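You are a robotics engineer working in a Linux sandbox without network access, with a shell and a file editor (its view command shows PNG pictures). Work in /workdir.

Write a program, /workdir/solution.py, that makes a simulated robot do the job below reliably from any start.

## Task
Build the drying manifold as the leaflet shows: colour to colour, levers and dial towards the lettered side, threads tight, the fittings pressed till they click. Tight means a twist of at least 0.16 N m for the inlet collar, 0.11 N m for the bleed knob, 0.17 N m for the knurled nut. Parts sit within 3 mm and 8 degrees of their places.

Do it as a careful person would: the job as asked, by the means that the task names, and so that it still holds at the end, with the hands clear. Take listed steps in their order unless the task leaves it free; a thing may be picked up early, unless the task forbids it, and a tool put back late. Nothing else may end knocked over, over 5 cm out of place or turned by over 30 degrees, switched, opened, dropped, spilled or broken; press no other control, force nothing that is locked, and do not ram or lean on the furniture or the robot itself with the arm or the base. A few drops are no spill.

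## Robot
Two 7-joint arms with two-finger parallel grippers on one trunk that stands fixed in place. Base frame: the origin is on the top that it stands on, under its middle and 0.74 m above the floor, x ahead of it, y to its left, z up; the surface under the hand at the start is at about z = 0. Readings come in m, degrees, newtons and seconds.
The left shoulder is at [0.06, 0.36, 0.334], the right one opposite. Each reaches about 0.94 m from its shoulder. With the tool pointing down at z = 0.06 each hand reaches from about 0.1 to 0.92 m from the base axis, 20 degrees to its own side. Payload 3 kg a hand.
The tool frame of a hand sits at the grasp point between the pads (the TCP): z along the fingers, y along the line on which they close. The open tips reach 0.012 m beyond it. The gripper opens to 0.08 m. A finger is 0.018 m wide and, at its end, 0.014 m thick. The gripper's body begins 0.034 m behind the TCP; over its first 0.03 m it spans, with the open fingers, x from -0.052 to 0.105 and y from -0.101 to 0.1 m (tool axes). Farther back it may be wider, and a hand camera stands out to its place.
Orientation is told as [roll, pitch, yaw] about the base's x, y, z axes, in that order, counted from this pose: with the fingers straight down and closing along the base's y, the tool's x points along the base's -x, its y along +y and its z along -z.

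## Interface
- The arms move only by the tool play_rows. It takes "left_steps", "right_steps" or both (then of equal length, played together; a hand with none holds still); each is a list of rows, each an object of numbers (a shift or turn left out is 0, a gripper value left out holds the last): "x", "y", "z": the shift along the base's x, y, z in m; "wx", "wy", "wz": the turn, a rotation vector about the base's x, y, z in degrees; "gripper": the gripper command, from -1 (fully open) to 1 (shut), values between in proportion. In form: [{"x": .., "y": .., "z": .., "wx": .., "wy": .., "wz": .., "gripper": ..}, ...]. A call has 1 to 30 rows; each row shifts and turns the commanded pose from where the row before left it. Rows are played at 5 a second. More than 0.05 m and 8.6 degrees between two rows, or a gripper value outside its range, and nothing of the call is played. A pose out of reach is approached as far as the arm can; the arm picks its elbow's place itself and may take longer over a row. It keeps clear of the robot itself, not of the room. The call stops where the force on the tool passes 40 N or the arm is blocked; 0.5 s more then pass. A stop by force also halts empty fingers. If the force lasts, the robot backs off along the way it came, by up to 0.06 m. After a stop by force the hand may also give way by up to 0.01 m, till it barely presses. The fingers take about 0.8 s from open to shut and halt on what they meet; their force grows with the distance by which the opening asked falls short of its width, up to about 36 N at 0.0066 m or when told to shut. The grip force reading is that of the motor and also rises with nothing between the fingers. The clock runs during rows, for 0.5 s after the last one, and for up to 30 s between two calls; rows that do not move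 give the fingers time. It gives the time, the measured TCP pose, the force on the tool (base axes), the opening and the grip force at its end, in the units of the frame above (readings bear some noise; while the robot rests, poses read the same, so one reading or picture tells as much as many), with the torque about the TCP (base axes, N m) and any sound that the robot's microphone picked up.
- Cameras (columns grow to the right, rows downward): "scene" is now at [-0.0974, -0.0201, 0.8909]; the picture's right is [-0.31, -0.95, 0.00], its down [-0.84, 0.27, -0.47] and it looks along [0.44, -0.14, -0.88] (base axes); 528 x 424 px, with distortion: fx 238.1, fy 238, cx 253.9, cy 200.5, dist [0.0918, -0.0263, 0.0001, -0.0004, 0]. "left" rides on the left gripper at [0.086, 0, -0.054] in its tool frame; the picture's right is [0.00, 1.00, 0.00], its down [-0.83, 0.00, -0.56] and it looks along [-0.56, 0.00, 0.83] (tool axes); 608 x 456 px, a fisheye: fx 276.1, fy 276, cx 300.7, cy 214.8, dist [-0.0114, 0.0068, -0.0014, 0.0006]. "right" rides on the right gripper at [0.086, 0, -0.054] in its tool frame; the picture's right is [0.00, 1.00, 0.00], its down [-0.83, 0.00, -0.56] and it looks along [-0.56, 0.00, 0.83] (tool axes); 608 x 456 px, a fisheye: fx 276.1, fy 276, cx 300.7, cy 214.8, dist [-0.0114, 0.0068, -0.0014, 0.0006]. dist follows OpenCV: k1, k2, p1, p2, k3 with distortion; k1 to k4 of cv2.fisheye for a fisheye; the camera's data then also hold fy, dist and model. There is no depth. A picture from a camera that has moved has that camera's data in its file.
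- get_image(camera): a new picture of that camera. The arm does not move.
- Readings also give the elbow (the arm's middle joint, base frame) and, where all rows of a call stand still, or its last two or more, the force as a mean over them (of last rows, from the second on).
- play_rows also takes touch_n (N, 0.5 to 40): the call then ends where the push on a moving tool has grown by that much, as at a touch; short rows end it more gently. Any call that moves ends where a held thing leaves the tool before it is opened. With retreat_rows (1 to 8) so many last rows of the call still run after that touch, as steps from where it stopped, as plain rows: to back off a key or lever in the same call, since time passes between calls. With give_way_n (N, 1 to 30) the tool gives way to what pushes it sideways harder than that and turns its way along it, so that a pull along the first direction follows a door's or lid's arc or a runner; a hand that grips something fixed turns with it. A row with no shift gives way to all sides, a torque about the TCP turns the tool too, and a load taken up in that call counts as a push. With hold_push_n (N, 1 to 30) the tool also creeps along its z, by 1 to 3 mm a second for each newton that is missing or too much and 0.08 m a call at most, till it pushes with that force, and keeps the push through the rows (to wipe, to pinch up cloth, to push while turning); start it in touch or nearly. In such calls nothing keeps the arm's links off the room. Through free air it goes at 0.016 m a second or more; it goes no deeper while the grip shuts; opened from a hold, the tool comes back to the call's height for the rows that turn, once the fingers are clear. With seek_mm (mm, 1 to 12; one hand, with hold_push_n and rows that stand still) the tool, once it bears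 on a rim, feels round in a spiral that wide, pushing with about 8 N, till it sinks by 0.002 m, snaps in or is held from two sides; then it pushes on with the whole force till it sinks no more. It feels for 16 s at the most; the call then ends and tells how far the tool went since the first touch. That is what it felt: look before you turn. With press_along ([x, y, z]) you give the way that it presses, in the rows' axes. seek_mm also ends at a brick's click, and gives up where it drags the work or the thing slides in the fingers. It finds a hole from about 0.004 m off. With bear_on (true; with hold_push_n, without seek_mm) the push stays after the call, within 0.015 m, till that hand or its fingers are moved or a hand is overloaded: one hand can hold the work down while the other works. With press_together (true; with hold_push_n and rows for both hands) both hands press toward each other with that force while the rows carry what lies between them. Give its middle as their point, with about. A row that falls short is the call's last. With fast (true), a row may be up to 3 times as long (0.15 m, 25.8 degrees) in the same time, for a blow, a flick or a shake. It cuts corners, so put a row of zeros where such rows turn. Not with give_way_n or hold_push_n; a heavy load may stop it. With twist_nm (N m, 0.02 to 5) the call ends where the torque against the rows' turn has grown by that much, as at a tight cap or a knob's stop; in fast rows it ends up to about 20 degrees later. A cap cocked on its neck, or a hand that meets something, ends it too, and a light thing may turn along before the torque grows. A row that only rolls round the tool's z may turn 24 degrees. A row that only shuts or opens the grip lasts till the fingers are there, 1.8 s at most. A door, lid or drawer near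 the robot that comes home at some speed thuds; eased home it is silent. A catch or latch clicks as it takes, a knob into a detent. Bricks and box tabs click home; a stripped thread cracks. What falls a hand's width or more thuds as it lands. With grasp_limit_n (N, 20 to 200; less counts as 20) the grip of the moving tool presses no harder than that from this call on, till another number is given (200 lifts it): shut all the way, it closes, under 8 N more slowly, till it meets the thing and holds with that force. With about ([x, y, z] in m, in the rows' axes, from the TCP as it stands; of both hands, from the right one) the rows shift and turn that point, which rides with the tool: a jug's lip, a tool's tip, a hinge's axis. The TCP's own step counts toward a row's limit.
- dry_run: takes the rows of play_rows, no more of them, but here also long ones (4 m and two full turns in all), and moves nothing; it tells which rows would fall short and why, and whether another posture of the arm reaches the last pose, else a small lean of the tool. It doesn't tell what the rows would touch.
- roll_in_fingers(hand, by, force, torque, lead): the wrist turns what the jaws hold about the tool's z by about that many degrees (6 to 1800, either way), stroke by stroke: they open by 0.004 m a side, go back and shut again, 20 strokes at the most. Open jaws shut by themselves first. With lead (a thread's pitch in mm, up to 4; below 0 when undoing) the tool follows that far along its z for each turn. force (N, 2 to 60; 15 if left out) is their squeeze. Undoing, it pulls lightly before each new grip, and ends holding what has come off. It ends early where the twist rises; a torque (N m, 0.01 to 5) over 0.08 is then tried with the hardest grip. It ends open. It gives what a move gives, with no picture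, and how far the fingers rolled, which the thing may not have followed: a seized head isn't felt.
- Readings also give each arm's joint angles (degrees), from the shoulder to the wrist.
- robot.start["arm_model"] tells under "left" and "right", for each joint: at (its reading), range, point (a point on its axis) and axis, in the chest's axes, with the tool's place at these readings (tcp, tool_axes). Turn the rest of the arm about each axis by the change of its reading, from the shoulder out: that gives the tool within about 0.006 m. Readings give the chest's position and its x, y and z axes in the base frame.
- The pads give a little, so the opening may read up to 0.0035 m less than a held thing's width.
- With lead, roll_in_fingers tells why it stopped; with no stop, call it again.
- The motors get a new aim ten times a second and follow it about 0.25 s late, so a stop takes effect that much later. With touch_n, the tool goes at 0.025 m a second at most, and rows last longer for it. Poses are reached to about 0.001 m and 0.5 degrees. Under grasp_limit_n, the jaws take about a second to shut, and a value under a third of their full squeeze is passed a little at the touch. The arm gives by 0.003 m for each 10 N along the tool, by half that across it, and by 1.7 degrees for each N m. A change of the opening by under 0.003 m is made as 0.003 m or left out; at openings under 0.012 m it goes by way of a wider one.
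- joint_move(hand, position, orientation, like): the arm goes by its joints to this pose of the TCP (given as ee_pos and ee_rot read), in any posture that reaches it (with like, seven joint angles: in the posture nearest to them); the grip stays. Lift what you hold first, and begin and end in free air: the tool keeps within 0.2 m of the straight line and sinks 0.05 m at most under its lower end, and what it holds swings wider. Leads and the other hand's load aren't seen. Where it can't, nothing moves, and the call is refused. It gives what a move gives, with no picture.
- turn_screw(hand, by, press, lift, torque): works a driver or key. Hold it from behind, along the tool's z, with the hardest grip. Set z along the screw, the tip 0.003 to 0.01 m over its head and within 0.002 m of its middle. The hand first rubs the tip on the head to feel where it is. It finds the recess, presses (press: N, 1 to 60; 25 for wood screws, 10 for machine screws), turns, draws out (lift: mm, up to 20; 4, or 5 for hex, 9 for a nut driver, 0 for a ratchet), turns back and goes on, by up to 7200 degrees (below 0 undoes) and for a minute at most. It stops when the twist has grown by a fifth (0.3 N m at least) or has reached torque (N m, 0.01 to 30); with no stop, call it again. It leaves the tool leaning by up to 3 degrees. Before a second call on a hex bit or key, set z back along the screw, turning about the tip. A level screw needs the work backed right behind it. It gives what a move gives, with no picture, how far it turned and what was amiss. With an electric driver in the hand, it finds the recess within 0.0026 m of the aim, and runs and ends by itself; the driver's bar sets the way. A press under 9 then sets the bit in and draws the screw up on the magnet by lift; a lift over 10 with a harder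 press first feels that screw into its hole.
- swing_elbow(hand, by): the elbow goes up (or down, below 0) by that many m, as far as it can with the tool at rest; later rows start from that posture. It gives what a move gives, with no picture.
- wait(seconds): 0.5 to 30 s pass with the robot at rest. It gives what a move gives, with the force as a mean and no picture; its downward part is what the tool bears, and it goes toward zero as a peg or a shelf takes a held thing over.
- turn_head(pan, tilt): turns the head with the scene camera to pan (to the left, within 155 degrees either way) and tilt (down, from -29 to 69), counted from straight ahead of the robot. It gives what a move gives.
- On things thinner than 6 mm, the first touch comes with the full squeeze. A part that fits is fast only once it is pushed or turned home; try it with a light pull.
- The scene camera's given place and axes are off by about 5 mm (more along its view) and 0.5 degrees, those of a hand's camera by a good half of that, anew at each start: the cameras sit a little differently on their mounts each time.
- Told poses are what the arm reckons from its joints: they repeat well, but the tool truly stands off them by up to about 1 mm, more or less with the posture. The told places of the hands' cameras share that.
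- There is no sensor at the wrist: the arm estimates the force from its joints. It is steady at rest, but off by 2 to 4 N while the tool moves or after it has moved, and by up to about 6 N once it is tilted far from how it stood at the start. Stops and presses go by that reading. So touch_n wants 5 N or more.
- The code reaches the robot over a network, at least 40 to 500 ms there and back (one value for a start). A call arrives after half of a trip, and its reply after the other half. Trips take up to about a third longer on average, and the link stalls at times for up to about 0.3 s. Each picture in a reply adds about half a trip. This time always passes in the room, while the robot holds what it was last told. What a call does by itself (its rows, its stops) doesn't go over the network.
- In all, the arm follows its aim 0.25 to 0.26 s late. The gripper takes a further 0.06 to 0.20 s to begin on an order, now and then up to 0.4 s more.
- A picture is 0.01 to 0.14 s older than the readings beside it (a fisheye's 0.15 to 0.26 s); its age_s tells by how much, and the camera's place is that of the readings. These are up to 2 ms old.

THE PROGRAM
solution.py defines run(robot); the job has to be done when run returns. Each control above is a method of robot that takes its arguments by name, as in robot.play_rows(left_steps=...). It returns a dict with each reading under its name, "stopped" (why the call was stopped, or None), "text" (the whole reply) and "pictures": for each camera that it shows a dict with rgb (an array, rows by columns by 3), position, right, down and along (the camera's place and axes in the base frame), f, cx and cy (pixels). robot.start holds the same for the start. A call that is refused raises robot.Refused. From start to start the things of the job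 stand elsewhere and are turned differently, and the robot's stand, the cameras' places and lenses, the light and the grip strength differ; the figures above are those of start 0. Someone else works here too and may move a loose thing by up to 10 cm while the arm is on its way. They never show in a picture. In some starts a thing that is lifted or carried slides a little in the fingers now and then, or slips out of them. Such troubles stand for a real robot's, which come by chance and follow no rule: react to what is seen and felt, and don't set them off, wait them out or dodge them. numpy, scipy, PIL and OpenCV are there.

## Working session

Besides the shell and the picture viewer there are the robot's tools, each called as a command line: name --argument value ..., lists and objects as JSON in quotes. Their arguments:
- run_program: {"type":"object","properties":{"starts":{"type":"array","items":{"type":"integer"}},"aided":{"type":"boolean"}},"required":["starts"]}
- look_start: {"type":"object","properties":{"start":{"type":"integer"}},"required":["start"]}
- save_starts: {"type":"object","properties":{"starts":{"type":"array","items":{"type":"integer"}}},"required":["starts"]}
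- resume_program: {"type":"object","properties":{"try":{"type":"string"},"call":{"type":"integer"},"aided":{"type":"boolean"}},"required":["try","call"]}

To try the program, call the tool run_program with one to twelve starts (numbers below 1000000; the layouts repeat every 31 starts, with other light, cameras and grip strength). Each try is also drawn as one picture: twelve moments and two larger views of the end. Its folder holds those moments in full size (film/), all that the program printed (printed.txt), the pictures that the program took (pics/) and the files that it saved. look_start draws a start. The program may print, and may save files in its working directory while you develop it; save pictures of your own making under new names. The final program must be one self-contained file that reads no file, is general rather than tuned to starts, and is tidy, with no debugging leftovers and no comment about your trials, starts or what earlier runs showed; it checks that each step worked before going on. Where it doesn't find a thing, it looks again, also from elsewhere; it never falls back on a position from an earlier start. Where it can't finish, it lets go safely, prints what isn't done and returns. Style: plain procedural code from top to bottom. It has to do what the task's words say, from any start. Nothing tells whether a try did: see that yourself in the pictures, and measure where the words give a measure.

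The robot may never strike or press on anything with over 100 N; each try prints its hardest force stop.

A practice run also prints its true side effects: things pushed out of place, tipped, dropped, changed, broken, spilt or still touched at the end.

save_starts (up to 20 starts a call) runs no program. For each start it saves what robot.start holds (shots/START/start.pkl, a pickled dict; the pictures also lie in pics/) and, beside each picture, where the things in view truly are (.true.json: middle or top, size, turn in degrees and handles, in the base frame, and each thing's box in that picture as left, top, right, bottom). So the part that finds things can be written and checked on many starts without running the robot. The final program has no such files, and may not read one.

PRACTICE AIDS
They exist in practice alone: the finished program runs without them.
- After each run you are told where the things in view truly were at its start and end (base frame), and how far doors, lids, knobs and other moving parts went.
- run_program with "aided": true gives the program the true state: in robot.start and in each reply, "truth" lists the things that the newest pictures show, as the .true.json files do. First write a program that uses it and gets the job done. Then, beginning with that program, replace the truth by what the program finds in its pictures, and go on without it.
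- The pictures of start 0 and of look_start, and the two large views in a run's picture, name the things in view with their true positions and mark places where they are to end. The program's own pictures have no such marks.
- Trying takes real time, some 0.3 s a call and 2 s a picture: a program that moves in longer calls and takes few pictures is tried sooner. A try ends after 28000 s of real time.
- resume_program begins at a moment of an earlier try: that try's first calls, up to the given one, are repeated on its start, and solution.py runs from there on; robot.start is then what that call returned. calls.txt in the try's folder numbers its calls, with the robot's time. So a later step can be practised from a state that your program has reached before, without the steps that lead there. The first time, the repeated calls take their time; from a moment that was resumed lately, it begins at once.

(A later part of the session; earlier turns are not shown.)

```bash
cd /workdir; cat dev/parts/00_head.py dev/parts/10_basics.py dev/parts/15_shapes.py
```

```text
"""Builds the drying manifold of the leaflet, step by step."""
import heapq
import itertools

import cv2
import numpy as np
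from scipy.spatial import ConvexHull
from scipy.spatial.transform import Rotation

MM = 0.001
AHEAD, SIDEWAYS, UP = np.eye(3)
HANDS = ('left', 'right')
OTHER = {'left': 'right', 'right': 'left'}
FINGERS_DOWN = np.diag([-1.0, 1.0, -1.0, 1.0])
MAST = np.array([-0.03, 0])
ELBOW_PULL = np.array([0, 0, 0.2, 0, 0.05, 0, 0])

state = {}
arms = {}
cameras = {name: dict(mount=np.zeros(6), gains=np.ones(3, np.float32)) for name in HANDS + ('scene',)}
world = {}


# ---------------------------------------------------------------- poses

def length(v):
    return np.sqrt(np.einsum('...i,...i', v, v))


def unit(v):
    return np.asarray(v, float) / (length(v)[..., None] + 1e-12)


def cross(a, b):
    a, b = np.asarray(a), np.asarray(b)
    return a[..., [1, 2, 0]] * b[..., [2, 0, 1]] - a[..., [2, 0, 1]] * b[..., [1, 2, 0]]


def shift(v):
    pose = np.eye(4)
    pose[:3, 3] = v
    return pose


def turn(axis, degrees):
    pose = np.eye(4)
    pose[:3, :3] = cv2.Rodrigues(unit(axis) * np.radians(degrees))[0]
    return pose


def frame(origin, z, x):
    """The pose at origin with this z axis and its x axis as near to x as can be."""
    z = unit(z)
    x = unit(np.asarray(x, float) - z * np.dot(x, z))
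    pose = shift(origin)
    pose[:3, :3] = np.stack([x, cross(z, x), z], axis=1)
    return pose


def inverse(pose):
    back = np.eye(4)
    back[:3, :3] = pose[:3, :3].T
    back[:3, 3] = -pose[:3, :3].T @ pose[:3, 3]
    return back


def apply(pose, points):
    return np.asarray(points, float) @ pose[:3, :3].T + pose[:3, 3]


def raised(pose, by):
    return shift(UP * by) @ pose


def spun(pose, rotation):
    """The pose turned about its own origin by a rotation given in base axes."""
    return shift(pose[:3, 3]) @ rotation @ shift(-pose[:3, 3]) @ pose


def gap(a, b):
    """The shift (m) and the rotation vector (degrees) that lead from a to b."""
    rotation = Rotation.from_matrix(b[:3, :3] @ a[:3, :3].T)
    return b[:3, 3] - a[:3, 3], rotation.as_rotvec(degrees=True)


def apart(a, b):
    step, twist = gap(a, b)
    return length(step), length(twist)


def angle_between(a, b):
    return np.degrees(np.arccos(np.clip(np.dot(unit(a), unit(b)), -1, 1)))


def heading(v):
    return np.degrees(np.arctan2(v[1], v[0]))


def tool_down(position, yaw=0, pitch=0):
    return shift(position) @ turn(UP, yaw) @ turn(SIDEWAYS, pitch) @ FINGERS_DOWN


# ---------------------------------------------------------------- arm model

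def tool(hand):
    reading = state['reading']
    pose = shift(reading[hand + '_ee_pos'])
    pose[:3, :3] = Rotation.from_euler('xyz', reading[hand + '_ee_rot'], degrees=True).as_matrix()
    return pose @ FINGERS_DOWN


def joints(hand):
    return np.array(state['reading'][hand + '_joint angles'], float)


def read_arms(start):
    """Keeps each arm's joint axes and limits, in the base frame."""
    chest = shift(start['chest position'])
    chest[:3, :3] = np.transpose(start['chest axes'])
    for hand in HANDS:
        model = start['arm_model'][hand]
        home = shift(model['tcp'])
        home[:3, :3] = np.transpose(model['tool_axes'])
        arms[hand] = dict(points=apply(chest, model['point']), axes=unit(model['axis']) @ chest[:3, :3].T,
                          at=np.array(model['at']), limits=np.array(model['range']).T, home=chest @ home)


def arm_at(hand, angles):
    """The tool pose, the joints' points and their axes at these joint angles."""
    arm = arms[hand]
    pose, points, axes = np.eye(4), np.empty((7, 3)), np.empty((7, 3))
    for k, by in enumerate(np.radians(angles - arm['at'])):
        point, axis = arm['points'][k], arm['axes'][k]
        points[k], axes[k] = pose[:3, :3] @ point + pose[:3, 3], pose[:3, :3] @ axis
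        step = np.eye(4)
        step[:3, :3] = cv2.Rodrigues(axis * by)[0]
        step[:3, 3] = point - step[:3, :3] @ point
        pose = pose @ step
    return pose @ arm['home'], points, axes


def solve_arm(hand, goal, angles, rounds=12):
    """Joint angles near the given ones that reach goal, or None."""
    low, high = arms[hand]['limits']
    for count in range(rounds):
        pose, points, axes = arm_at(hand, angles)
        error = np.r_[goal[:3, 3] - pose[:3, 3], 0.3 * cv2.Rodrigues(goal[:3, :3] @ pose[:3, :3].T)[0][:, 0]]
        if count > 1 and length(error) < 0.0015:
            return angles
        jacobian = np.vstack([cross(axes, pose[:3, 3] - points).T, 0.3 * axes.T])
        pseudo = jacobian.T @ np.linalg.inv(jacobian @ jacobian.T + 2e-4 * np.eye(6))
        ease = np.maximum(low + 20 - angles, 0) - np.maximum(angles - high + 20, 0) - angles * ELBOW_PULL
        step = np.degrees(pseudo @ error) + (np.eye(7) - pseudo @ jacobian) @ ease * 0.6 ** count
        angles = np.clip(angles + step * min(1, 25 / (abs(step).max() + 1e-9)), low + 1.5, high - 1.5)
    return None


def clear_of_robot(hand, angles):
    """Whether the arm keeps its distance from the head's mast and from the other arm's shoulder."""
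    pose, points, _ = arm_at(hand, angles)
    points = np.vstack([points[[3, 5]], apply(pose, [(0, 0, -0.13), (0, 0.08, -0.07), (0, -0.08, -0.07), (0.09, 0, -0.07)])])
    return all((length(points[:, :2] - column) > room).all() for column, room in (
        (MAST, (0.19, 0.11, 0.11, 0.09, 0.09, 0.08)), (arms[OTHER[hand]]['points'][0][:2], (0.3, 0.215, 0.2, 0.13, 0.13, 0.13))))


def follow(hand, path, angles):
    """Whether the arm can keep to a path from these joint angles."""
    for index, pose in enumerate(path):
        angles = solve_arm(hand, pose, angles)
        if angles is None or (index > 0 and not clear_of_robot(hand, angles)):
            return False
    return True


# ---------------------------------------------------------------- shapes, as lists of convex pieces (sizes in mm)

def piece(corners, paint):
    corners = np.asarray(corners, float) * MM
    planes = np.unique(ConvexHull(corners).equations.round(6), axis=0)
    return dict(corners=corners, normals=planes[:, :3], offsets=planes[:, 3], paint=paint)


def brick(xs, ys, zs, paint):
    return piece([(x, y, z) for x in xs for y in ys for z in zs], paint)


def drum(radius, ends, paint, at=(0, 0), axis=2):
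    """A cylinder along one of the three axes."""
    angles = np.radians(np.arange(9, 360, 18))
    ring = at + 1.006 * radius * np.c_[np.cos(angles), np.sin(angles)]
    return piece(np.vstack([np.insert(ring, axis, end, axis=1) for end in ends]), paint)


def disc(radius, level, paint, at=(0, 0), axis=2):
    return drum(radius, (level - 0.05, level + 0.05), paint, at, axis)


def placed(shape, pose):
    moved = []
    for each in shape:
        normals = each['normals'] @ pose[:3, :3].T
        moved.append(dict(each, corners=apply(pose, each['corners']), normals=normals,
                          offsets=each['offsets'] - normals @ pose[:3, 3]))
    return moved


def corners_of(shape):
    return np.vstack([each['corners'] for each in shape])


def middle_of(shape):
    corners = corners_of(shape)
    return (corners.min(axis=0) + corners.max(axis=0)) / 2


def size_of(shape):
    return min(length(np.ptp(corners_of(shape), axis=0)), 0.1)


def cast(shape, origin, directions):
    """For each ray the piece that it meets first (-1 for none) and how far off that is."""
    nearest, met = np.full(len(directions), 9.0), np.full(len(directions), -1)
    for index, each in enumerate(shape):
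        slope = each['normals'] @ directions.T + 1e-12
        reach = -(each['normals'] @ origin + each['offsets'])[:, None] / slope
        enter = np.where(slope < 0, reach, -9).max(axis=0)
        hit = (enter < np.where(slope > 0, reach, 9).min(axis=0)) & (enter > 0) & (enter < nearest)
        nearest[hit], met[hit] = enter[hit], index
    return met, nearest


def separations(one, two):
    """For each piece of one shape how far each piece of the other lies outside its farthest face."""
    beyond = np.vstack([each['normals'] for each in one]) @ corners_of(two).T
    beyond = np.minimum.reduceat(beyond, np.cumsum([0] + [len(each['corners']) for each in two[:-1]]), axis=1)
    beyond += np.concatenate([each['offsets'] for each in one])[:, None]
    return np.maximum.reduceat(beyond, np.cumsum([0] + [len(each['normals']) for each in one[:-1]]), axis=0)


def clearance(one, two):
    """The least gap between two shapes, below 0 where they overlap."""
    return np.maximum(separations(one, two), separations(two, one).T).min()


FINGERS = [piece([(x * half, side * y, z) for x in (1, -1) for half, thick, z in ((9, 14, 12), (10.5, 27, -34))
                  for y in (0, thick)], None) for side in (1, -1)]
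PALM = [piece([(x * half, y, z) for x in (1, -1) for y in (-101, 101) for half, z in ((20, -34), (30, -60), (32, -100))], None),
        brick((-52, -20), (-18, 18), (-48, -84), None),
        piece([(x, y, z) for y in (-16, 16) for x, z in ((98, -48), (111, -68), (75, -62), (90, -100))], None),
        piece([(x, y, z) for y in (-10, 10) for x, z in ((82, -65), (28, -87), (28, -102), (85, -80))], None),
        drum(48, (-100, -260), None)]


def hand_shape(opening):
    return placed(FINGERS[:1], shift(SIDEWAYS * opening / 2)) + placed(FINGERS[1:], shift(-SIDEWAYS * opening / 2)) + PALM


PORTS = [('red', 120), ('blue', 72), ('black', 24), ('yellow', -24), ('black', -72), ('green', -120)]
PORT_ROW, BACK_ROW = -38, 28
BORE, STUDS, GAUGE_HOLE, KNOB_HOLE = 112, (50, -34), -78, -124
BLOCK_TOP, BOARD_TOP, RACK_FLOOR = 49 * MM, 9 * MM, 12 * MM
LIKE_ENOUGH, SURE = 0.3, 0.4

BLOCK_BODY = [brick((-64, 64), (-150, 150), (-40, -0.1), 'orange')]
BLOCK_FACE = BLOCK_BODY + [disc(15, 0, colour, (PORT_ROW, y)) for colour, y in PORTS]
BLOCK = BLOCK_FACE + [drum(23.5, (0, 8), 'black', (BACK_ROW, BORE))] + [
    drum(2.4, (0, 21), 'mirror', (BACK_ROW, y)) for y in STUDS]
BOARD = [brick((-169, 169), (-317, 317), (-9, 0), 'wood'),
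         brick((-47, 55), (166, 310), (0, 16), 'rack'), brick((-40, 55), (-314, -170), (0, 16), 'rack')]
TABLE = [brick((-2000, 2000), (-2000, 2000), (-500, 0), None)]
LEAFLET = [piece([(x, y, z) for y in (-213, 213) for x, z in ((171, -9), (326, 262), (335, 262), (335, -9))], None)]
ARM_FOOT = [drum(62, (0, 400), None), piece([(x, y * side, z) for side in (1, -1) for x, y, z in (
    (74, 30, 0), (45, 72, 0), (-150, 97, 0), (62, 25, 140), (25, 62, 140), (-150, 70, 110))], None)]


def valve(colour):
    return [drum(10, (13, 48), colour), drum(5.8, (0, 13), colour), brick((14.5, 18), (-3.5, 3.5), (16.5, 38.5), 'lever')]


def tail(colour):
    return [drum(8.5, (13, 26), colour), drum(5, (0, 13), colour), drum(6, (26, 46), colour)]


SHAPES = {
    'filter': [drum(17.5, (3, 39), 'pleats'), drum(18, (0, 3), 'black'), drum(18, (39, 42), 'black')],
    'collar': [drum(28, (0, 33), 'black'), drum(17, (33, 50), 'black')],
    'eye': [brick((-13, 13), (-56, 56), (0, 4), 'slate'), brick((-8, 8), (-19, 19), (44, 56), 'black')]
    + [brick((-8, 8), (y - 3, y + 3), (4, 44), 'black') for y in (-16, 16)]
    + [disc(4, 4, 'gap', (0, y)) for y in (-42, 42)],
    'nut': [drum(12.5, (7, 19), 'mirror'), drum(8, (0, 7), 'mirror'), disc(12.5, 19, 'steel'), disc(12.5, 7, 'steel'),
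            disc(8, 0, 'steel'), disc(3, 19.1, 'hole'), disc(3, -0.1, 'hole')],
    'knob': [drum(13, (12, 26), 'mirror'), drum(3.5, (0, 12), 'brass'), disc(13, 26, 'white'), disc(13, 12, 'white')],
    'gauge': [drum(20, (-9, 9), 'mirror', (0, 45), 0), drum(7, (13, 26), 'brass'), drum(5, (0, 13), 'brass'),
              disc(20, 9, 'face', (0, 45), 0), disc(20, -9, 'face', (0, 45), 0), disc(2.2, 9.2, 'hole', (0, 45), 0)],
    'stopper': [drum(10, (13, 28), 'black'), drum(5.8, (0, 13), 'black')]}
COLOURS = [colour for colour, _ in PORTS if colour != 'black']
SHAPES.update({colour + ' valve': valve(colour) for colour in COLOURS})
SHAPES.update({colour + ' tail': tail(colour) for colour in COLOURS})
```

```bash
cd /workdir; cat dev/parts/20_camera.py dev/parts/30_fit.py dev/parts/35_bench.py
```

```text
# ---------------------------------------------------------------- cameras

def project(view, points):
    """The pixels at which a view shows these points."""
    seen = (points - view['pose'][:3, 3]) @ view['pose'][:3, :3]
    radius, depth, k = length(seen[..., :2]) + 1e-12, seen[..., 2], view['dist']
    if view['model'] == 'fisheye':
        angle = np.arctan2(radius, depth)
        square = angle * angle
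        scale = angle * (1 + square * (k[0] + square * (k[1] + square * (k[2] + square * k[3])))) / radius
    else:
        depth = np.maximum(depth, 0.6 * radius)
        square = (radius / depth) ** 2
        scale = (1 + square * (k[0] + square * (k[1] + square * k[4]))) / depth
    return seen[..., :2] * scale[..., None] * (view['f'], view['fy']) + (view['cx'], view['cy'])


def sample(image, pixels):
    """The image's values at these pixels, 0 outside it."""
    grid = np.asarray(pixels, np.float32).reshape(-1, pixels.shape[-2], 2)
    values = cv2.remap(image, grid, None, cv2.INTER_LINEAR)
    return values.reshape(pixels.shape[:-1] + image.shape[2:])


def photograph(camera):
    view = dict(state['robot'].get_image(camera=camera)['pictures'][camera], camera=camera)
    view['told'] = shift(view['position'])
    view['told'][:3, :3] = np.stack([view['right'], view['down'], view['along']], axis=1)
    view['hand'] = placed(hand_shape(width(camera))[:3], tool(camera)) if camera in HANDS else []
    return develop(view)


# Each paint: its hue and how far that may stray, its ranges of saturation and brightness, the weight of its
# edges, and how it stands out: by its colour, by being darker, or by any contrast.
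PAINTS = {
    'red': (0, 10, (0.48, 2), (0.1, 9), 1, 'colour'),
    'yellow': (45, 9, (0.62, 2), (0.15, 9), 1, 'colour'),
    'green': (125, 40, (0.3, 2), (0.08, 9), 1, 'colour'),
    'blue': (222, 25, (0.36, 2), (0.1, 9), 1, 'colour'),
    'orange': (18, 8, (0.58, 2), (0.15, 9), 1, 'colour'),
    'wood': (37, 9, (0.24, 0.6), (0.2, 9), 1, 'colour'),
    'rack': (25, 6, (0.35, 0.66), (0.15, 9), 0.5, 'contrast'),
    'brass': (42, 12, (0.62, 2), (0.12, 9), 1.5, 'colour'),
    'coloured': (0, 999, (0.3, 2), (0.05, 9), 1, 'colour'),
    'black': (0, 999, (-1, 0.5), (-1, 0.33), 1, 'darker'),
    'slate': (0, 999, (-1, 0.35), (-1, 0.55), 1, 'contrast'),
    'steel': (0, 999, (-1, 0.27), (0.14, 9), 1, 'contrast'),
    'white': (0, 999, (-1, 0.2), (0.4, 9), 1, 'contrast'),
    'pleats': (0, 999, (-1, 0.45), (0.15, 9), 0.5, 'contrast'),
    'lever': (0, 999, (-1, 0.4), (0.15, 9), 0.7, 'contrast'),
    'face': (0, 999, (-1, 0.7), (0.14, 9), 0.7, 'contrast'),
    'mirror': (0, 999, (-1, 2), (-1, 9), 0.4, 'contrast'),
    'gap': (0, 999, (-1, 2), (-1, 9), 1, 'contrast'),
    'hole': (0, 999, (-1, 2), (-1, 9), 2.5, 'darker')}


def painted(view, paint):
    """A map of how much each pixel looks like this paint."""
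    if paint not in view['paints']:
        hue, stray, (pale, rich), (dark, bright) = PAINTS[paint][:4]
        hues, saturation, value = np.moveaxis(cv2.cvtColor(view['colours'] / 255, cv2.COLOR_RGB2HSV), -1, 0)
        inside = np.min([(stray - abs((hues - hue + 180) % 360 - 180)) / 6, (saturation - pale) / 0.12,
                         (rich - saturation) / 0.12, (value - dark) / 0.1, (bright - value) / 0.1], axis=0)
        view['paints'][paint] = np.uint8(255 * np.clip(0.5 + inside, 0, 1))
    return view['paints'][paint]


def in_sight(view, points, screens=()):
    """Which points lie in the picture, hidden neither by the camera's own hand nor by the screens."""
    pixels = project(view, points)
    rows, columns = view['rgb'].shape[:2]
    inside = ((pixels > 3) & (pixels < (columns - 4, rows - 4))).all(axis=1)
    inside &= length(pixels - (view['cx'], view['cy'])) < 1.04 * view['f']
    eye = view['pose'][:3, 3]
    distance = length(points - eye)
    return inside & (cast(view['hand'] + list(screens), eye, unit(points - eye))[1] > distance - 2.5 * MM)


def balance(views, points, colour):
    """Sets the gains of the views' camera so that the surface at these points has this colour."""
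    seen = np.vstack([sample(view['rgb'], project(view, points))[in_sight(view, points)] for view in views])
    cameras[views[0]['camera']]['gains'] = np.float32(colour / np.maximum(np.median(seen, axis=0), 10))
    for view in views:
        develop(view)


def develop(view):
    """Applies what is known of the camera's mount and colour cast to a view."""
    lens = cameras[view['camera']]
    view['pose'] = view['told'] @ nudge(lens['mount'])
    view['colours'] = cv2.GaussianBlur(np.float32(view['rgb']), (0, 0), 0.7) * lens['gains']
    view['tones'], view['paints'] = np.log(view['colours'] + 20), {}
    grey = view['tones'].mean(axis=2)
    view['detail'] = cv2.GaussianBlur(grey, (0, 0), 1.5) - cv2.GaussianBlur(grey, (0, 0), 6)
    return view


# ---------------------------------------------------------------- fitting shapes to pictures

def outline(shape, eye, spacing):
    """Points along the edges of a shape that show from eye, with their outward directions and their paints."""
    facing = frame(eye, middle_of(shape) - eye, (0.31, 0.53, 0.79))[:3, :3]
    points, along, owners = [], [], []
    for index, each in enumerate(shape):
        corners = each['corners']
        seen = (corners - eye) @ facing
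        flat = seen[:, :2] * (seen[0, 2] / seen[:, 2:])
        loop = cv2.convexHull(np.float32(flat / MM), returnPoints=False)[:, 0]
        onward = np.roll(loop, -1)
        sides = length(flat[onward] - flat[loop])
        run = np.cumsum(sides)
        count = max(12, int(run[-1] / spacing))
        at = (np.arange(count) + 0.5) * run[-1] / count
        side = np.searchsorted(run, at)
        along.append((corners[onward] - corners[loop])[side])
        points.append(corners[onward[side]] - along[-1] * ((run[side] - at) / sides[side])[:, None])
        owners += [index] * count
    points = np.vstack(points)
    outward = unit(cross(np.vstack(along), points - eye))
    both = np.vstack([points - 0.4 * MM * outward, points + 0.9 * MM * outward])
    inside, outside = cast(shape, eye, both - eye)[0].reshape(2, -1)
    paints = np.array([each['paint'] for each in shape] + [''])
    keep = (inside == owners) & (paints[inside] != paints[outside])
    return points[keep], outward[keep], paints[inside[keep]]


def solve(residual, give, drift):
    """The step that makes residual small, with outliers set aside; give and drift hold it near its origin."""
    first = residual(np.zeros(len(give)))
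    slopes = np.stack([(residual(step * 1e-3) - first) / 1e-3 for step in np.diag(give)], axis=1)
    step = np.zeros(len(give))
    for scale in (4, 2, 1, 0.7, 0.7, 0.7):
        weighted = slopes.T / (1 + ((first + slopes @ step) / scale) ** 2)
        step = -np.linalg.solve(weighted @ slopes + 4 * np.eye(len(give)), weighted @ first + 4 * drift / give)
    return step * give


def nudge(step):
    """The pose change for three shifts (m) and three turns (degrees)."""
    return shift(step[:3]) @ turn(step[3:6], length(step[3:6]))


def marks(shape, pose, view, screens, spacing):
    """A shape's edge points in a view: in its own frame, as pixels, their normals, their paints, and the share hidden."""
    points, outward, paints = outline(shape, apply(inverse(pose), view['pose'][:3, 3]), spacing)
    paints[(paints == 'steel') & (abs(pose[2, 2]) < 0.5)] = 'face'
    keep = in_sight(view, apply(pose, points + MM * outward), screens)
    pixels, beside = project(view, apply(pose, np.stack([points[keep], (points + 0.1 * MM * outward)[keep]])))
    return points[keep], pixels, unit(beside - pixels), paints[keep], (~keep).sum()


def edge_strength(view, paint, pixels, normals, margin):
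    """How much these pixels look like the border of something of this paint, from 0 up."""
    inner, outer = pixels - margin * normals, pixels + margin * normals
    step = sample(view['tones'], outer) - sample(view['tones'], inner)
    kind = PAINTS[paint][5]
    strength = np.maximum(step.sum(axis=-1) / 1.73, 0) if kind == 'darker' else length(step)
    strength = strength * sample(painted(view, paint), inner - normals) / 255
    if kind == 'colour':
        strength = strength * (1 - sample(painted(view, paint), outer + normals) / 300)
    return strength


def edges(shape, pose, view, screens, reach):
    """The shape's edge points with the pixels where the view shows them, their normals and their weights."""
    points, pixels, normals, paints, _ = marks(shape, pose, view, screens, size_of(shape) / 30)
    offsets = np.arange(-reach, reach + 0.1, 0.5)
    weights = np.zeros(len(points))
    for paint in set(paints):
        own = paints == paint
        across = normals[own][:, None]
        strength = edge_strength(view, paint, pixels[own][:, None] + offsets[:, None] * across, across, 1)
        best = (strength * (1 - 0.5 * (offsets / reach) ** 2)).argmax(axis=1)
        near = strength * (abs(offsets - offsets[best][:, None]) < 1.6)
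        peak = np.maximum(near - 0.6 * near.max(axis=1, keepdims=True), 0)
        pixels[own] += across[:, 0] * (peak @ offsets / (peak.sum(axis=1) + 1e-9))[:, None]
        weights[own] = np.clip(near.max(axis=1) / 0.25 - 0.15, 0, 1) * min(1, PAINTS[paint][4])
    return points, pixels, normals, weights


def misfit(view, pose, found):
    points, pixels, normals, weights = found
    return ((project(view, apply(pose, points)) - pixels) * normals).sum(axis=1) * weights


def refine(shape, pose, views, screens, give, reaches=(6, 4, 3, 2), axes=np.eye(4)):
    """The pose moved so that the shape's edges meet those in the views.

    give tells how far it may go along and round each of the axes, in m and degrees."""
    about = shift(apply(pose, middle_of(shape)) - axes[:3, 3]) @ axes
    moved, drift = lambda step: about @ nudge(step) @ inverse(about) @ pose, np.zeros(6)
    for reach in reaches:
        found = [edges(shape, moved(drift), view, screens, reach) for view in views]
        drift = drift + solve(lambda step: np.concatenate(
            [misfit(view, moved(drift + step), each) for view, each in zip(views, found)]), np.array(give), drift)
    return moved(drift)


def likeness(shape, pose, views, screens, shifts=np.zeros((1, 3)), slack=0.0):
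    """How well the views show the shape at this pose, from 0 to 1, for each of the shifts."""
    middle = apply(pose, middle_of(shape))
    agreed, asked = np.zeros(len(shifts)), 12.0
    for view in views:
        _, pixels, normals, paints, hidden = marks(shape, pose, view, screens, size_of(shape) / 14)
        agreed, asked = agreed + 0.15 * hidden, asked + 0.5 * hidden
        slide = project(view, middle + shifts) - project(view, middle)
        margin = 1.5 + slack * view['f'] / length(middle - view['pose'][:3, 3])
        for paint in set(paints):
            own = paints == paint
            spots = pixels[own] + slide[:, None]
            along = normals[own] @ [[0, 1], [-1, 0]] * margin
            clutter = length(sample(view['tones'], spots + along) - sample(view['tones'], spots - along))
            strength = edge_strength(view, paint, spots, normals[own], margin) - 0.6 * clutter
            agreed += PAINTS[paint][4] * np.clip(strength / 0.3, 0, 1).sum(axis=1)
            asked += PAINTS[paint][4] * own.sum()
    return agreed / asked


def search(shape, poses, views, screens, span, step):
    """For each pose the best of its shifts on a level grid, with its likeness; the best first."""
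    line = np.arange(-span, span + step / 2, step)
    shifts = np.array([(x, y, 0) for x in line for y in line])
    results = []
    for pose in poses:
        scores = likeness(shape, pose, views, screens, shifts, step / 2)
        results.append((scores.max(), shift(shifts[scores.argmax()]) @ pose))
    return sorted(results, key=lambda result: -result[0])


# ---------------------------------------------------------------- the block, the board and what stands round them

def level_grid(middle, half_x, half_y, cell):
    xs, ys = np.arange(-half_x, half_x, cell), np.arange(-half_y, half_y, cell)
    return middle + np.stack(np.broadcast_arrays(xs[:, None], ys[None], 0), axis=-1)


def balance_on_wood(views, block):
    beside = [(x, y, BOARD_TOP - BLOCK_TOP) for x in (-0.11, -0.095, 0.095, 0.11) for y in np.arange(-0.3, 0.3, 0.01)]
    balance(views, apply(block, beside), (170, 144, 104))


def sight_kit(view):
    """The rough poses of the block and the board in the head's picture, or None."""
    table = level_grid(np.array([0.42, 0, BLOCK_TOP]), 0.3, 0.65, 4 * MM)
    balance([view], table[::5, ::5].reshape(-1, 3), (135, 135, 128))
    orange = cv2.GaussianBlur(np.float32(sample(painted(view, 'orange'), project(view, table))), (0, 0), 14)
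    middle = table.reshape(-1, 3)[orange.argmax()]
    score, block = search(BLOCK_FACE, [shift(middle) @ turn(UP, yaw) for yaw in range(0, 360, 4)],
                          [view], [], 0.06, 5 * MM)[0]
    if score < 0.35:
        return None
    block = refine(BLOCK_FACE, block, [view], [], (0.01, 0.01, 1e-6, 1e-3, 1e-3, 4), (3, 2, 2))
    balance_on_wood([view], block)
    beneath = [shift([block[0, 3], block[1, 3], BOARD_TOP]) @ turn(UP, yaw) @ shift(-0.03 * AHEAD) for yaw in range(-40, 41, 2)]
    board = search(BOARD, beneath, [view], placed(BLOCK_BODY, block), 0.06, 5 * MM)[0][1]
    return block, refine(BOARD, board, [view], placed(BLOCK_BODY, block), (0.01, 0.01, 1e-6, 1e-3, 1e-3, 2), (3, 2, 2))


def calibrate(hand, views, block):
    """Finds the hand camera's colour cast and true mount from its views of the block; gives the block's pose."""
    balance_on_wood(views, block)
    block = search(BLOCK_FACE, [block @ turn(UP, yaw) for yaw in (-3, -1.5, 0, 1.5, 3)], views, [], 0.024, 3 * MM)[0][1]
    give, drift = np.array([5 * MM] * 3 + [0.6] * 3 + [0.01, 0.01, 0.7 * MM, 0.1, 0.1, 3, 1]), np.zeros(13)

    def mounted(unknowns):
        return [dict(view, pose=view['told'] @ nudge(unknowns)) for view in views]

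    def residual(unknowns):
        return np.concatenate([misfit(view, block @ nudge(unknowns[6:]), each) + unknowns[12] * each[3]
                               for view, each in zip(mounted(unknowns), found)])

    for reach in (9, 7, 5, 3, 2.5, 2.5):
        found = [edges(BLOCK_FACE, block @ nudge(drift[6:]), view, [], reach) for view in mounted(drift)]
        drift = drift + solve(lambda step: residual(drift + step), give, drift)
    cameras[hand]['mount'] = drift[:6]
    for view in views:
        develop(view)
    return block @ nudge(drift[6:])


def fixtures():
    """Everything that stands on the table, but for the parts."""
    return (placed(BOARD + LEAFLET, world['board']) + placed(BLOCK, world['block']) + world['cloths']
            + [each for hand in HANDS for each in placed(ARM_FOOT, shift(arms[hand]['points'][0] * (1, 1, 0)))])


def near(pieces, point, distance):
    return [each for each in pieces if (each['normals'] @ point + each['offsets']).max() < distance]


def heights(pieces, points):
    """The height of the topmost piece over each point; 0 where there is only the table."""
    top = np.zeros(points.shape[:-1])
    for each in pieces:
        low, high = each['corners'].min(axis=0), each['corners'].max(axis=0)
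        over = (points[..., 0] >= low[0]) & (points[..., 0] <= high[0]) & (points[..., 1] >= low[1]) & (points[..., 1] <= high[1])
        rise = each['normals'][:, 2:] + 1e-9
        level = -(each['normals'][:, :2] @ points[over][:, :2].T + each['offsets'][:, None]) / rise
        upper = np.where(rise > 0, level, 9).min(axis=0)
        top[over] = np.maximum(top[over], upper * (upper > np.where(rise < 0, level, -9).max(axis=0)))
    return top


def gathered(views, image_of, points, screens=()):
    """What each view shows at these points, NaN where it doesn't show them."""
    flat = points.reshape(-1, 3)
    layers = []
    for view in views:
        values = np.float32(sample(image_of(view), project(view, points)))
        values[~in_sight(view, flat, screens).reshape(points.shape[:-1])] = np.nan
        layers.append(values)
    return np.ma.masked_invalid(layers)


def find_cloths(pair):
    """Convex pieces round the large coloured things beside the board, from two views taken side by side."""
    grid = level_grid(pair[0]['pose'][:3, 3] * (1, 1, 0), 0.26, 0.2, 4 * MM)
    levels, unlike = np.arange(0, 0.11, 3 * MM), []
    for level in levels:
        one, two = gathered(pair, lambda view: view['detail'], grid + UP * level).filled(0)
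        alike, first, second = (cv2.GaussianBlur(product, (0, 0), 3) for product in (one * two, one * one, two * two))
        unlike.append(1 - alike / np.sqrt(first * second + 1e-10))
    grid[..., 2] = levels[cv2.medianBlur(np.uint8(np.argmin(unlike, axis=0)), 7)]
    colour = gathered(pair, lambda view: painted(view, 'coloured'), grid)
    rich = (colour.filled(0).min(axis=0) > 128) & (heights(fixtures(), grid) == 0)
    count, labels = cv2.connectedComponents(cv2.morphologyEx(np.uint8(rich), cv2.MORPH_OPEN, np.ones((9, 9))))
    grid[..., 2] *= cv2.erode(np.uint8(~colour.mask.any(axis=0)), np.ones((11, 11)))
    tops = [grid[labels == label] + UP * MM for label in range(1, count)]
    return [piece(np.vstack([top, top * (1, 1, 0)]) / MM, None) for top in tops]
```

```bash
cd /workdir; cat dev/parts/40_parts.py dev/parts/50_motion.py dev/parts/55_look.py
```

```text
# ---------------------------------------------------------------- finding the parts

def family(kind):
    return kind.split()[-1]


def postures(kind):
    """The ways in which a part can rest on a level surface, as rotations."""
    standing = {'valve': range(0, 360, 45), 'gauge': range(0, 180, 15), 'eye': range(0, 180, 10)}.get(family(kind), [0])
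    ways = [turn(UP, yaw) for yaw in standing]
    if kind not in ('eye', 'gauge', 'filter'):
        ways += [turn(UP, yaw) @ turn(AHEAD, 180) for yaw in standing]
    rolls = (68, -68) if family(kind) == 'valve' else (0,)
    return ways + [turn(UP, yaw) @ turn(SIDEWAYS, 90) @ turn(UP, roll) for yaw in range(0, 360, 15) for roll in rolls]


def resting(shape, rotation, point):
    """The pose of a shape that is turned like this and rests on a level surface at point."""
    middle = apply(rotation, middle_of(shape))
    return shift(point - np.r_[middle[:2], apply(rotation, corners_of(shape))[:, 2].min()]) @ rotation


def body(part):
    return placed(SHAPES[part['kind']], part['pose'])


def centre(part):
    return apply(part['pose'], middle_of(SHAPES[part['kind']]))


def surroundings(*but):
    return fixtures() + [each for part in world['parts'] if part['pose'] is not None
                         and not any(part is other for other in but) for each in body(part)]


def views_of(point, views, screens, count):
    """The nearest views that show the space round a point."""
    ring = point + np.array([(0, 0, 0), (0.012, 0, 0), (-0.012, 0, 0), (0, 0.012, 0), (0, -0.012, 0)])
    showing = [view for view in views if in_sight(view, ring, screens).sum() >= 3]
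    return sorted(showing, key=lambda view: length(view['pose'][:3, 3] - point))[:count]


def salience(view, paint):
    """A map of where a part of this paint may be.

    Bare metal shows as a grey patch on something else, or as edges of several directions close together."""
    patches = painted(view, paint) / np.float32(255)
    if paint != 'steel':
        return patches
    dx, dy = (cv2.Sobel(view['tones'], cv2.CV_32F, *order) / 8 for order in ((1, 0), (0, 1)))
    damping = ((dx * dx + dy * dy).sum(axis=2) + 0.05 ** 2) * 255 / (cv2.dilate(painted(view, paint), np.ones((3, 3))) + 1.0)
    xx, xy, yy = (cv2.GaussianBlur((a * b).sum(axis=2) / damping, (0, 0), 7) for a, b in ((dx, dx), (dx, dy), (dy, dy)))
    alone = cv2.GaussianBlur(patches, (0, 0), 5) - 1.5 * cv2.GaussianBlur(patches, (0, 0), 24)
    return np.maximum(2 * (xx + yy - np.hypot(xx - yy, 2 * xy)), alone)


def supports():
    return placed(BOARD, world['board']) + placed(BLOCK_BODY, world['block'])


def find_spots(views, paints, middle, half_x, half_y):
    """For each paint the points, a little above the surface, where a part of it may be."""
    grid = level_grid(middle, half_x, half_y, 3 * MM)
    solid = surroundings()
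    ground = heights(solid, grid)
    grid[..., 2] = ground + 0.008
    free = ground <= heights(supports(), grid) + MM
    weights = [in_sight(view, grid.reshape(-1, 3), solid).reshape(free.shape) / length(grid - view['pose'][:3, 3]) ** 5
               for view in views]
    spots = {}
    for paint in paints:
        fused = sum(weight * sample(salience(view, paint), project(view, grid)) for view, weight in zip(views, weights))
        fused = cv2.GaussianBlur(np.float32(free * fused / (sum(weights) + 10)), (0, 0), 2.2)
        spots[paint] = grid[(fused >= cv2.dilate(fused, np.ones((11, 11)))) & (fused > 0.28)]
    return spots


def on_rack(level):
    return BOARD_TOP + MM < level < BLOCK_TOP - 0.01


def groundings(shape, pose):
    """The pose raised or lowered onto each surface that lies under the shape's middle; a stem may stand in a rack."""
    under = level_grid(apply(pose, shape[0]['corners'].mean(axis=0)), 3 * MM, 3 * MM, 5.9 * MM)
    grounds = set(heights(supports(), under).round(3).ravel())
    if on_rack(max(grounds)) and pose[2, 2] > 0.9 and pose[2, 3] < max(grounds) - 4 * MM:
        grounds = [RACK_FLOOR]
    return [raised(pose, ground - apply(pose, corners_of(shape))[:, 2].min()) for ground in grounds]


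def aimed(shape, pose, views, screens, span, floor=0.0):
    """A valve's pose spun by up to span degrees, so that its lever is above the floor and where the views show it."""
    if shape[-1]['paint'] != 'lever':
        return pose
    screens = screens + placed(shape[:1], pose)
    spins = [by for by in range(-span, span + 1, 5) if apply(pose @ turn(UP, by), shape[-1]['corners'])[:, 2].min() > floor - MM]
    return pose @ turn(UP, max(spins, key=lambda by: likeness(shape[-1:], pose @ turn(UP, by), views, screens)[0] - abs(by) / 1000))


def settle(shape, pose, views, screens):
    """Refines a resting part's pose; it leans only where it lies over a step and the views clearly show that."""
    sliding = (5 * MM, 5 * MM, 1e-6, 1e-3, 1e-3, 10)
    pose = refine(shape, pose, views, screens, sliding, (6, 4))
    pose = aimed(shape, pose, views, screens, 60, apply(pose, corners_of(shape))[:, 2].min())
    level = refine(shape, pose, views, screens, sliding, (3, 2))
    inner = apply(pose, 0.9 * corners_of(shape) + 0.1 * middle_of(shape))
    if len(views) < 2 or np.ptp(heights(supports(), inner)) < MM:
        return level
    for reaches in ((6, 5, 5), (5, 4, 3, 2)):
        pose = refine(shape, pose, views, screens, (5 * MM, 5 * MM, 3 * MM, 10, 10, 10), reaches)
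    margin = 0 if 0.05 < abs(level[2, 2]) < 0.998 else 0.11
    return pose if likeness(shape, pose, views, screens)[0] > likeness(shape, level, views, screens)[0] + margin else level


def belief(kind, pose, views, screens):
    """A find's likeness, less where it lies on the block or where the fingers have closed on nothing."""
    middle = apply(pose, middle_of(SHAPES[kind]))
    odd = heights(supports(), middle[None])[0] > BLOCK_TOP - MM or any(length(middle - miss) < 0.01 for miss in world['misses'])
    return likeness(SHAPES[kind], pose, views, screens)[0] - 0.15 * odd


def best_at(kind, spot, views, screens):
    """The likeliest pose of a part of this kind near a spot, with its likeness."""
    shape = SHAPES[kind]
    ground = heights(supports(), spot[None])[0]
    poses = [resting(shape, way, np.r_[spot[:2], ground]) for way in postures(kind)]
    if on_rack(ground):
        poses += [resting(shape, way, np.r_[spot[:2], RACK_FLOOR]) for way in postures(kind) if way[2, 2] > 0.9]
    found = search(shape, poses, views[:2], screens, 3 * MM * (4 + int(size_of(shape) / 0.014)), 3 * MM)
    poses = [pose for _, pose in found[:5]] + [pose for _, pose in found[5:] if abs(pose[2, 2]) > 0.9][:3]
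    if kind == 'gauge':
        poses += [pose @ turn(UP, 180) for pose in poses]
    found = search(shape, [each for pose in poses for each in groundings(shape, pose)], views[:3], screens, 9 * MM, 3 * MM)
    poses = [settle(shape, pose, views, screens) for score, pose in found[:3] if score > max(0.3, 0.8 * found[0][0])]
    return max([(belief(kind, pose, views, screens), pose) for pose in poses], key=lambda result: result[0], default=(0, None))


def paint_of(kind):
    return {'filter': 'black', 'eye': 'black', 'nut': 'steel', 'knob': 'steel', 'gauge': 'steel'}.get(kind, SHAPES[kind][0]['paint'])


def overlaps(kind, pose):
    """Whether a part at this pose would lie inside something else than the board."""
    solid = surroundings()[len(BOARD):]
    return any(near(solid, each['corners'].mean(axis=0), -MM) for each in placed(SHAPES[kind], pose))


def find_parts(views, middle, half_x, half_y):
    """Gives a pose to each part without one that the views show in this area."""
    for metal in (False, True):
        kinds = sorted({part['kind'] for part in world['parts'] if part['pose'] is None
                        and (paint_of(part['kind']) == 'steel') == metal})
        finds = []
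        for paint, spots in find_spots(views, set(map(paint_of, kinds)), middle, half_x, half_y).items():
            for spot in spots:
                screens = near(surroundings(), spot, 0.07)
                showing = views_of(spot + UP * 0.01, views, screens, 4)
                finds += [(*best_at(kind, spot, showing, screens), kind) for kind in kinds
                          if showing and paint_of(kind) == paint]
        for score, pose, kind in sorted(finds, key=lambda find: -find[0]):
            part = next((part for part in world['parts'] if part['kind'] == kind and part['pose'] is None), None)
            if part and score > LIKE_ENOUGH and not overlaps(kind, pose):
                part.update(pose=pose, score=score)


# ---------------------------------------------------------------- moving

CRUISE = 0.135
PARKED = np.array([-20.0, -25, -28, 142, -13, 61, -9])


class Setback(Exception):
    """A step didn't work."""


def require(condition, trouble):
    if not condition:
        raise Setback(trouble)


def command(name, **arguments):
    state['reading'] = getattr(state['robot'], name)(**arguments)
    heard = str(state['reading'].get('heard'))
    if 'snap' in heard or 'pop' in heard:
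        state['clicked'] = heard.rfind('snap') > heard.rfind('pop')
    return state['reading']


def width(hand):
    return state['reading'][hand + '_width']


def row_of(step, twist):
    return {key: float(value) for key, value in zip(('x', 'y', 'z', 'wx', 'wy', 'wz'), np.r_[step, twist])}


def rows_along(start, path, stride=0.048):
    rows = []
    for pose in path:
        step, twist = gap(start, pose)
        count = int(max(length(step) / stride, length(twist) / 8.4)) + 1
        rows += [row_of(step / count, twist / count) for _ in range(count)]
        start = pose
    return rows


def gripper(opening):
    return {'gripper': 1 - opening / 0.04}


def still(count):
    return [{'x': 0.0} for _ in range(count)]


def play(hand, rows, **options):
    for first in range(0, len(rows), 30):
        reply = command('play_rows', **{hand + '_steps': rows[first:first + 30]}, **options)
        if reply['stopped']:
            break
    return reply


def move(hand, path, opening=None, **options):
    """Goes through the poses of path and tells whether the tool arrived."""
    rows = rows_along(tool(hand), path) + still(2)
    if opening is not None:
        rows[0].update(gripper(opening))
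    play(hand, rows, **options)
    distance, angle = apart(tool(hand), path[-1])
    return distance < 4 * MM and angle < 3


def feel(hand, goal, force=6):
    """Goes to goal unless something is in the way; a first stop may be noise, so it tries once more."""
    return move(hand, [goal], touch_n=force) or move(hand, [goal], touch_n=force)


def creep(hand, goal, force):
    """Goes slowly towards goal till it touches something."""
    play(hand, rows_along(tool(hand), [goal], 2 * MM), touch_n=force)


def jaws(hand, opening):
    play(hand, [gripper(opening)] + still(1))


def backed(pose, by):
    return pose @ shift(-UP * by)


def held_by(hand):
    return next((part for part in world['parts'] if part['hand'] == hand), None)


def lift_needed(shape, pose):
    """How far a shape that rides on the tool has to be raised from this pose to pass over everything."""
    lift = max(0, CRUISE - apply(pose, corners_of(shape))[:, 2].min())
    while 'board' in world and clearance(placed(shape, raised(pose, lift)), placed(LEAFLET, world['board'])) < 0.015:
        lift += 0.02
    return lift


def crossing(hand, start, goal, long_way):
    """Poses that lead from start to goal round the arm's own foot, rolling the short or the long way."""
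    swing = angle_between(start[:3, 2], goal[:3, 2])
    axis = cross(start[:3, 2], goal[:3, 2]) + 1e-9 * AHEAD
    rest = inverse(turn(axis, swing) @ start) @ goal
    roll = heading(rest[:3, 0])
    roll -= 360 * np.sign(roll) * long_way
    foot = arms[hand]['points'][0][:2]
    count = int(max(apart(start, goal)[0] / 0.095, np.hypot(swing, roll) / 24.5)) + 1
    path = []
    for part in np.linspace(0, 1, count + 1):
        pose = turn(axis, swing * part) @ start @ turn(UP, roll * part)
        pose[:3, 3] = start[:3, 3] + part * (goal[:3, 3] - start[:3, 3])
        pose[:2, 3] = foot + unit(pose[:2, 3] - foot) * max(0.31 * (0 < part < 1), length(pose[:2, 3] - foot))
        path.append(pose)
    return path


def allowed(hand, path):
    """Whether the robot itself finds a path in reach."""
    rows = [row_of(*gap(a, b)) for a, b in zip([tool(hand)] + path, path)]
    return 'every row is in reach' in state['robot'].dry_run(**{hand + '_steps': rows[:30]})


def route(hand, goal, onward=(), ask=False):
    """A path up, over everything and down to goal from which the arm can go on through more poses; or None.

    Close to the arm's own foot the tool comes and goes along its own axis."""
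    part = held_by(hand)
    shape = hand_shape(0.08) + (placed(SHAPES[part['kind']], part['hold']) if part else [])
    start, end = (backed(pose, 0.1 * (length(pose[:2, 3] - arms[hand]['points'][0][:2]) < 0.22)) for pose in (tool(hand), goal))
    for long_way in (False, True):
        path = crossing(hand, start, end, long_way)
        lifts = np.array([lift_needed(shape, pose) for pose in path])
        levels = lifts + [pose[2, 3] for pose in path]
        levels = np.minimum(np.maximum.accumulate(levels), np.maximum.accumulate(levels[::-1])[::-1])
        path = [raised(pose, level - pose[2, 3]) for pose, level in zip(path, levels)] + [goal]
        if follow(hand, path + list(onward), joints(hand)) and (not ask or allowed(hand, path + list(onward))):
            return path
    return None


def travel(hand, goal, opening=None, onward=()):
    """Takes the tool over everything to goal, feeling its way down at the end."""
    path = route(hand, goal, onward, True)
    require(path, 'out of reach')
    if goal[2, 3] > CRUISE + 0.04:
        require(move(hand, path, opening), 'stopped on the way')
    else:
        require(move(hand, path[:-1], opening) and feel(hand, goal), 'stopped on the way')


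def hoist(hand):
    """Raises the tool well over everything; where a joint's end or the robot's body hinders that, it rolls or sidesteps."""
    aside = unit(np.r_[0.4, arms[hand]['points'][0][1], 0] - tool(hand)[:3, 3] * (1, 1, 0))
    for roll, by in ((0, 0), (20, 0), (-20, 0), (0, 0.08), (20, 0.08), (-20, 0.08)):
        if tool(hand)[2, 3] < 0.32:
            move(hand, [shift(aside * by) @ raised(tool(hand), 0.33 - tool(hand)[2, 3]) @ turn(UP, roll)])
    require(tool(hand)[2, 3] > 0.3, 'the arm cannot rise')


def park(hand):
    """Takes a hand out to its own side, and untwists the arm if need be."""
    side = 1 if hand == 'left' else -1
    spot = tool_down([0.33, 0.68 * side, 0.33], 30 * side)
    if abs(joints(hand) - PARKED).max() < 40 and apart(tool(hand), spot)[0] < 0.01:
        return
    path = route(hand, spot)
    if not (path and move(hand, path)) or abs(joints(hand) - PARKED).max() >= 40:
        hoist(hand)
        command('joint_move', hand=hand, position=spot[:3, 3].tolist(), orientation=[0, 0, 30 * side], like=PARKED.tolist())


# ---------------------------------------------------------------- looking

CAMERA_AT = np.array([0.086, 0, -0.054])
CAMERA_ALONG = np.array([-0.56, 0, 0.83])


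def strain(hand, point):
    """How far a point lies from the distance at which the arm works best."""
    return abs(length(point[:2] - arms[hand]['points'][0][:2]) - 0.48)


def look_from(hand, eye, yaw, pitch):
    """A view from as near to eye as the arm gets, or None."""
    pose = tool_down(eye, yaw, pitch) @ shift(-CAMERA_AT)
    inward = unit(np.r_[0.42, 0.25 if hand == 'left' else -0.25, pose[2, 3]] - pose[:3, 3])
    for step in np.arange(0, 0.15, 0.02):
        path = route(hand, shift(inward * step) @ pose)
        if path:
            move(hand, path, 0.08)
            return photograph(hand)
    return None


def look_at(point, count=2, first_yaw=0):
    """Close views of a point from sides that differ."""
    screens = [each for each in surroundings() if not near([each], point, 0.012)] + placed(BLOCK_BODY, world['block'])
    ring = point + np.array([(0, 0, 0), (0.02, 0, 0), (-0.02, 0, 0), (0, 0.02, 0), (0, -0.02, 0)])
    options = []
    for hand, yaw, pitch, distance in itertools.product(HANDS, range(first_yaw, first_yaw + 360, 30), (-15, 0, 15, 30), (0.17, 0.21, 0.26)):
        pose = tool_down(point, yaw, pitch) @ shift(-CAMERA_AT - CAMERA_ALONG * distance)
        eye = apply(pose, CAMERA_AT)
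        if lift_needed(hand_shape(0.08), pose) < 0.012:
            hidden = (cast(screens, eye, unit(ring - eye))[1] < length(ring - eye) - 5 * MM).sum()
            options.append((hidden + 20 * distance + abs(pitch - 5) / 20 + 6 * strain(hand, point), hand, pose, unit(eye - point)))
    views, sides = [], []
    for _, hand, pose, side in sorted(options, key=lambda option: option[0])[:150]:
        if len(views) < count and all(angle_between(side, other) > 40 for other in sides):
            if route(hand, pose):
                park(OTHER[hand])
                path = route(hand, pose, ask=True)
                if path and move(hand, path, 0.08):
                    views.append(photograph(hand))
                    sides.append(side)
    return views


def seat_of(part):
    return world['block'] @ part['seat']


def place_block(block):
    """Notes the block's pose; what sits in it goes along."""
    for part in world['parts']:
        if part['seater'] and part['pose'] is not None:
            part['pose'] = block @ inverse(world['block']) @ part['pose']
    world['block'] = block


def sight_block(views, screens):
    block = refine(BLOCK_FACE, world['block'], views, screens, (3 * MM, 3 * MM, 1e-6, 1e-3, 1e-3, 1.5), (8, 5, 3, 2.5))
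    require(likeness(BLOCK_FACE, block, views, screens)[0] > 0.35, 'the block is not where it was')
    place_block(block)


# The survey's views: ahead and aside of the board's middle, height, yaw and pitch; the first two see the cloths.
SURVEY = [(0.14, 0.37, 0.28, 90, 25), (0.08, 0.37, 0.28, 90, 25), (0.07, 0.27, 0.24, 0, 20), (-0.08, 0.27, 0.24, 0, 34),
          (-0.085, 0.08, 0.24, 0, 34), (0.085, 0.08, 0.24, 0, 15), (0.05, 0.06, 0.21, 80, 15), (0.05, 0.13, 0.21, -90, 5)]


def sweep(hand, stations):
    """One hand's views over its half of the board."""
    side = 1 if hand == 'left' else -1
    park(OTHER[hand])
    views = [look_from(hand, world['board'][:3, 3] * (1, 1, 0) + (x, side * y, z), side * yaw, pitch)
             for x, y, z, yaw, pitch in stations]
    return [view for view in views if view]


def survey():
    """Finds the block, the board, the cloths and the parts, and calibrates the hands' cameras."""
    for hand in HANDS:
        hoist(hand)
        park(hand)
    found = sight_kit(photograph('scene'))
    require(found, 'the block is not in sight')
    place_block(found[0])
    world['board'] = found[1]
    views = {hand: sweep(hand, SURVEY) for hand in HANDS}
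    for hand in HANDS:
        place_block(calibrate(hand, views[hand], found[0]))
    both = views['left'] + views['right']
    sight_block(both, [])
    world['board'] = refine(BOARD, world['board'], both, placed(BLOCK_BODY, world['block']),
                            (0.01, 0.01, 1e-6, 1e-3, 1e-3, 2), (16, 10, 6, 3))
    world['cloths'] = [each for hand in HANDS for each in find_cloths(views[hand][:2])]
    find_parts(both, world['board'][:3, 3] + 0.02 * AHEAD, 0.3, 0.4)


def confirm(part, views):
    """Fits a part anew where it is thought to be; it loses its pose if the views don't show it there."""
    kind, spot, pose = part['kind'], centre(part), part['pose']
    screens = near(surroundings(part), spot, 0.09)
    part.update(pose=None, last=spot)
    if not views:
        world['misses'].append(spot)
        return
    pose = settle(SHAPES[kind], pose, views, screens)
    score, pose = max((belief(kind, pose, views, screens), pose), best_at(kind, spot, views, screens), key=lambda result: result[0])
    if score > SURE and not overlaps(kind, pose):
        part.update(pose=pose, score=score)


def locate(part):
    """Looks closely at a part; if it isn't where it was seen last, looks for it nearby and then everywhere."""
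    for search_round in range(3):
        if part['pose'] is None and search_round < 2 and part['last'] is not None:
            find_parts(look_at(part['last'], 3, 15 * search_round), part['last'], 0.15, 0.15)
        if part['pose'] is None:
            views = [view for hand in HANDS for view in sweep(hand, SURVEY[2:])]
            find_parts(views, world['board'][:3, 3] + 0.02 * AHEAD, 0.36, 0.45)
        if part['pose'] is not None:
            confirm(part, look_at(centre(part), 2, 15 * search_round))
        if part['pose'] is not None:
            return
    raise Setback('not found')
```

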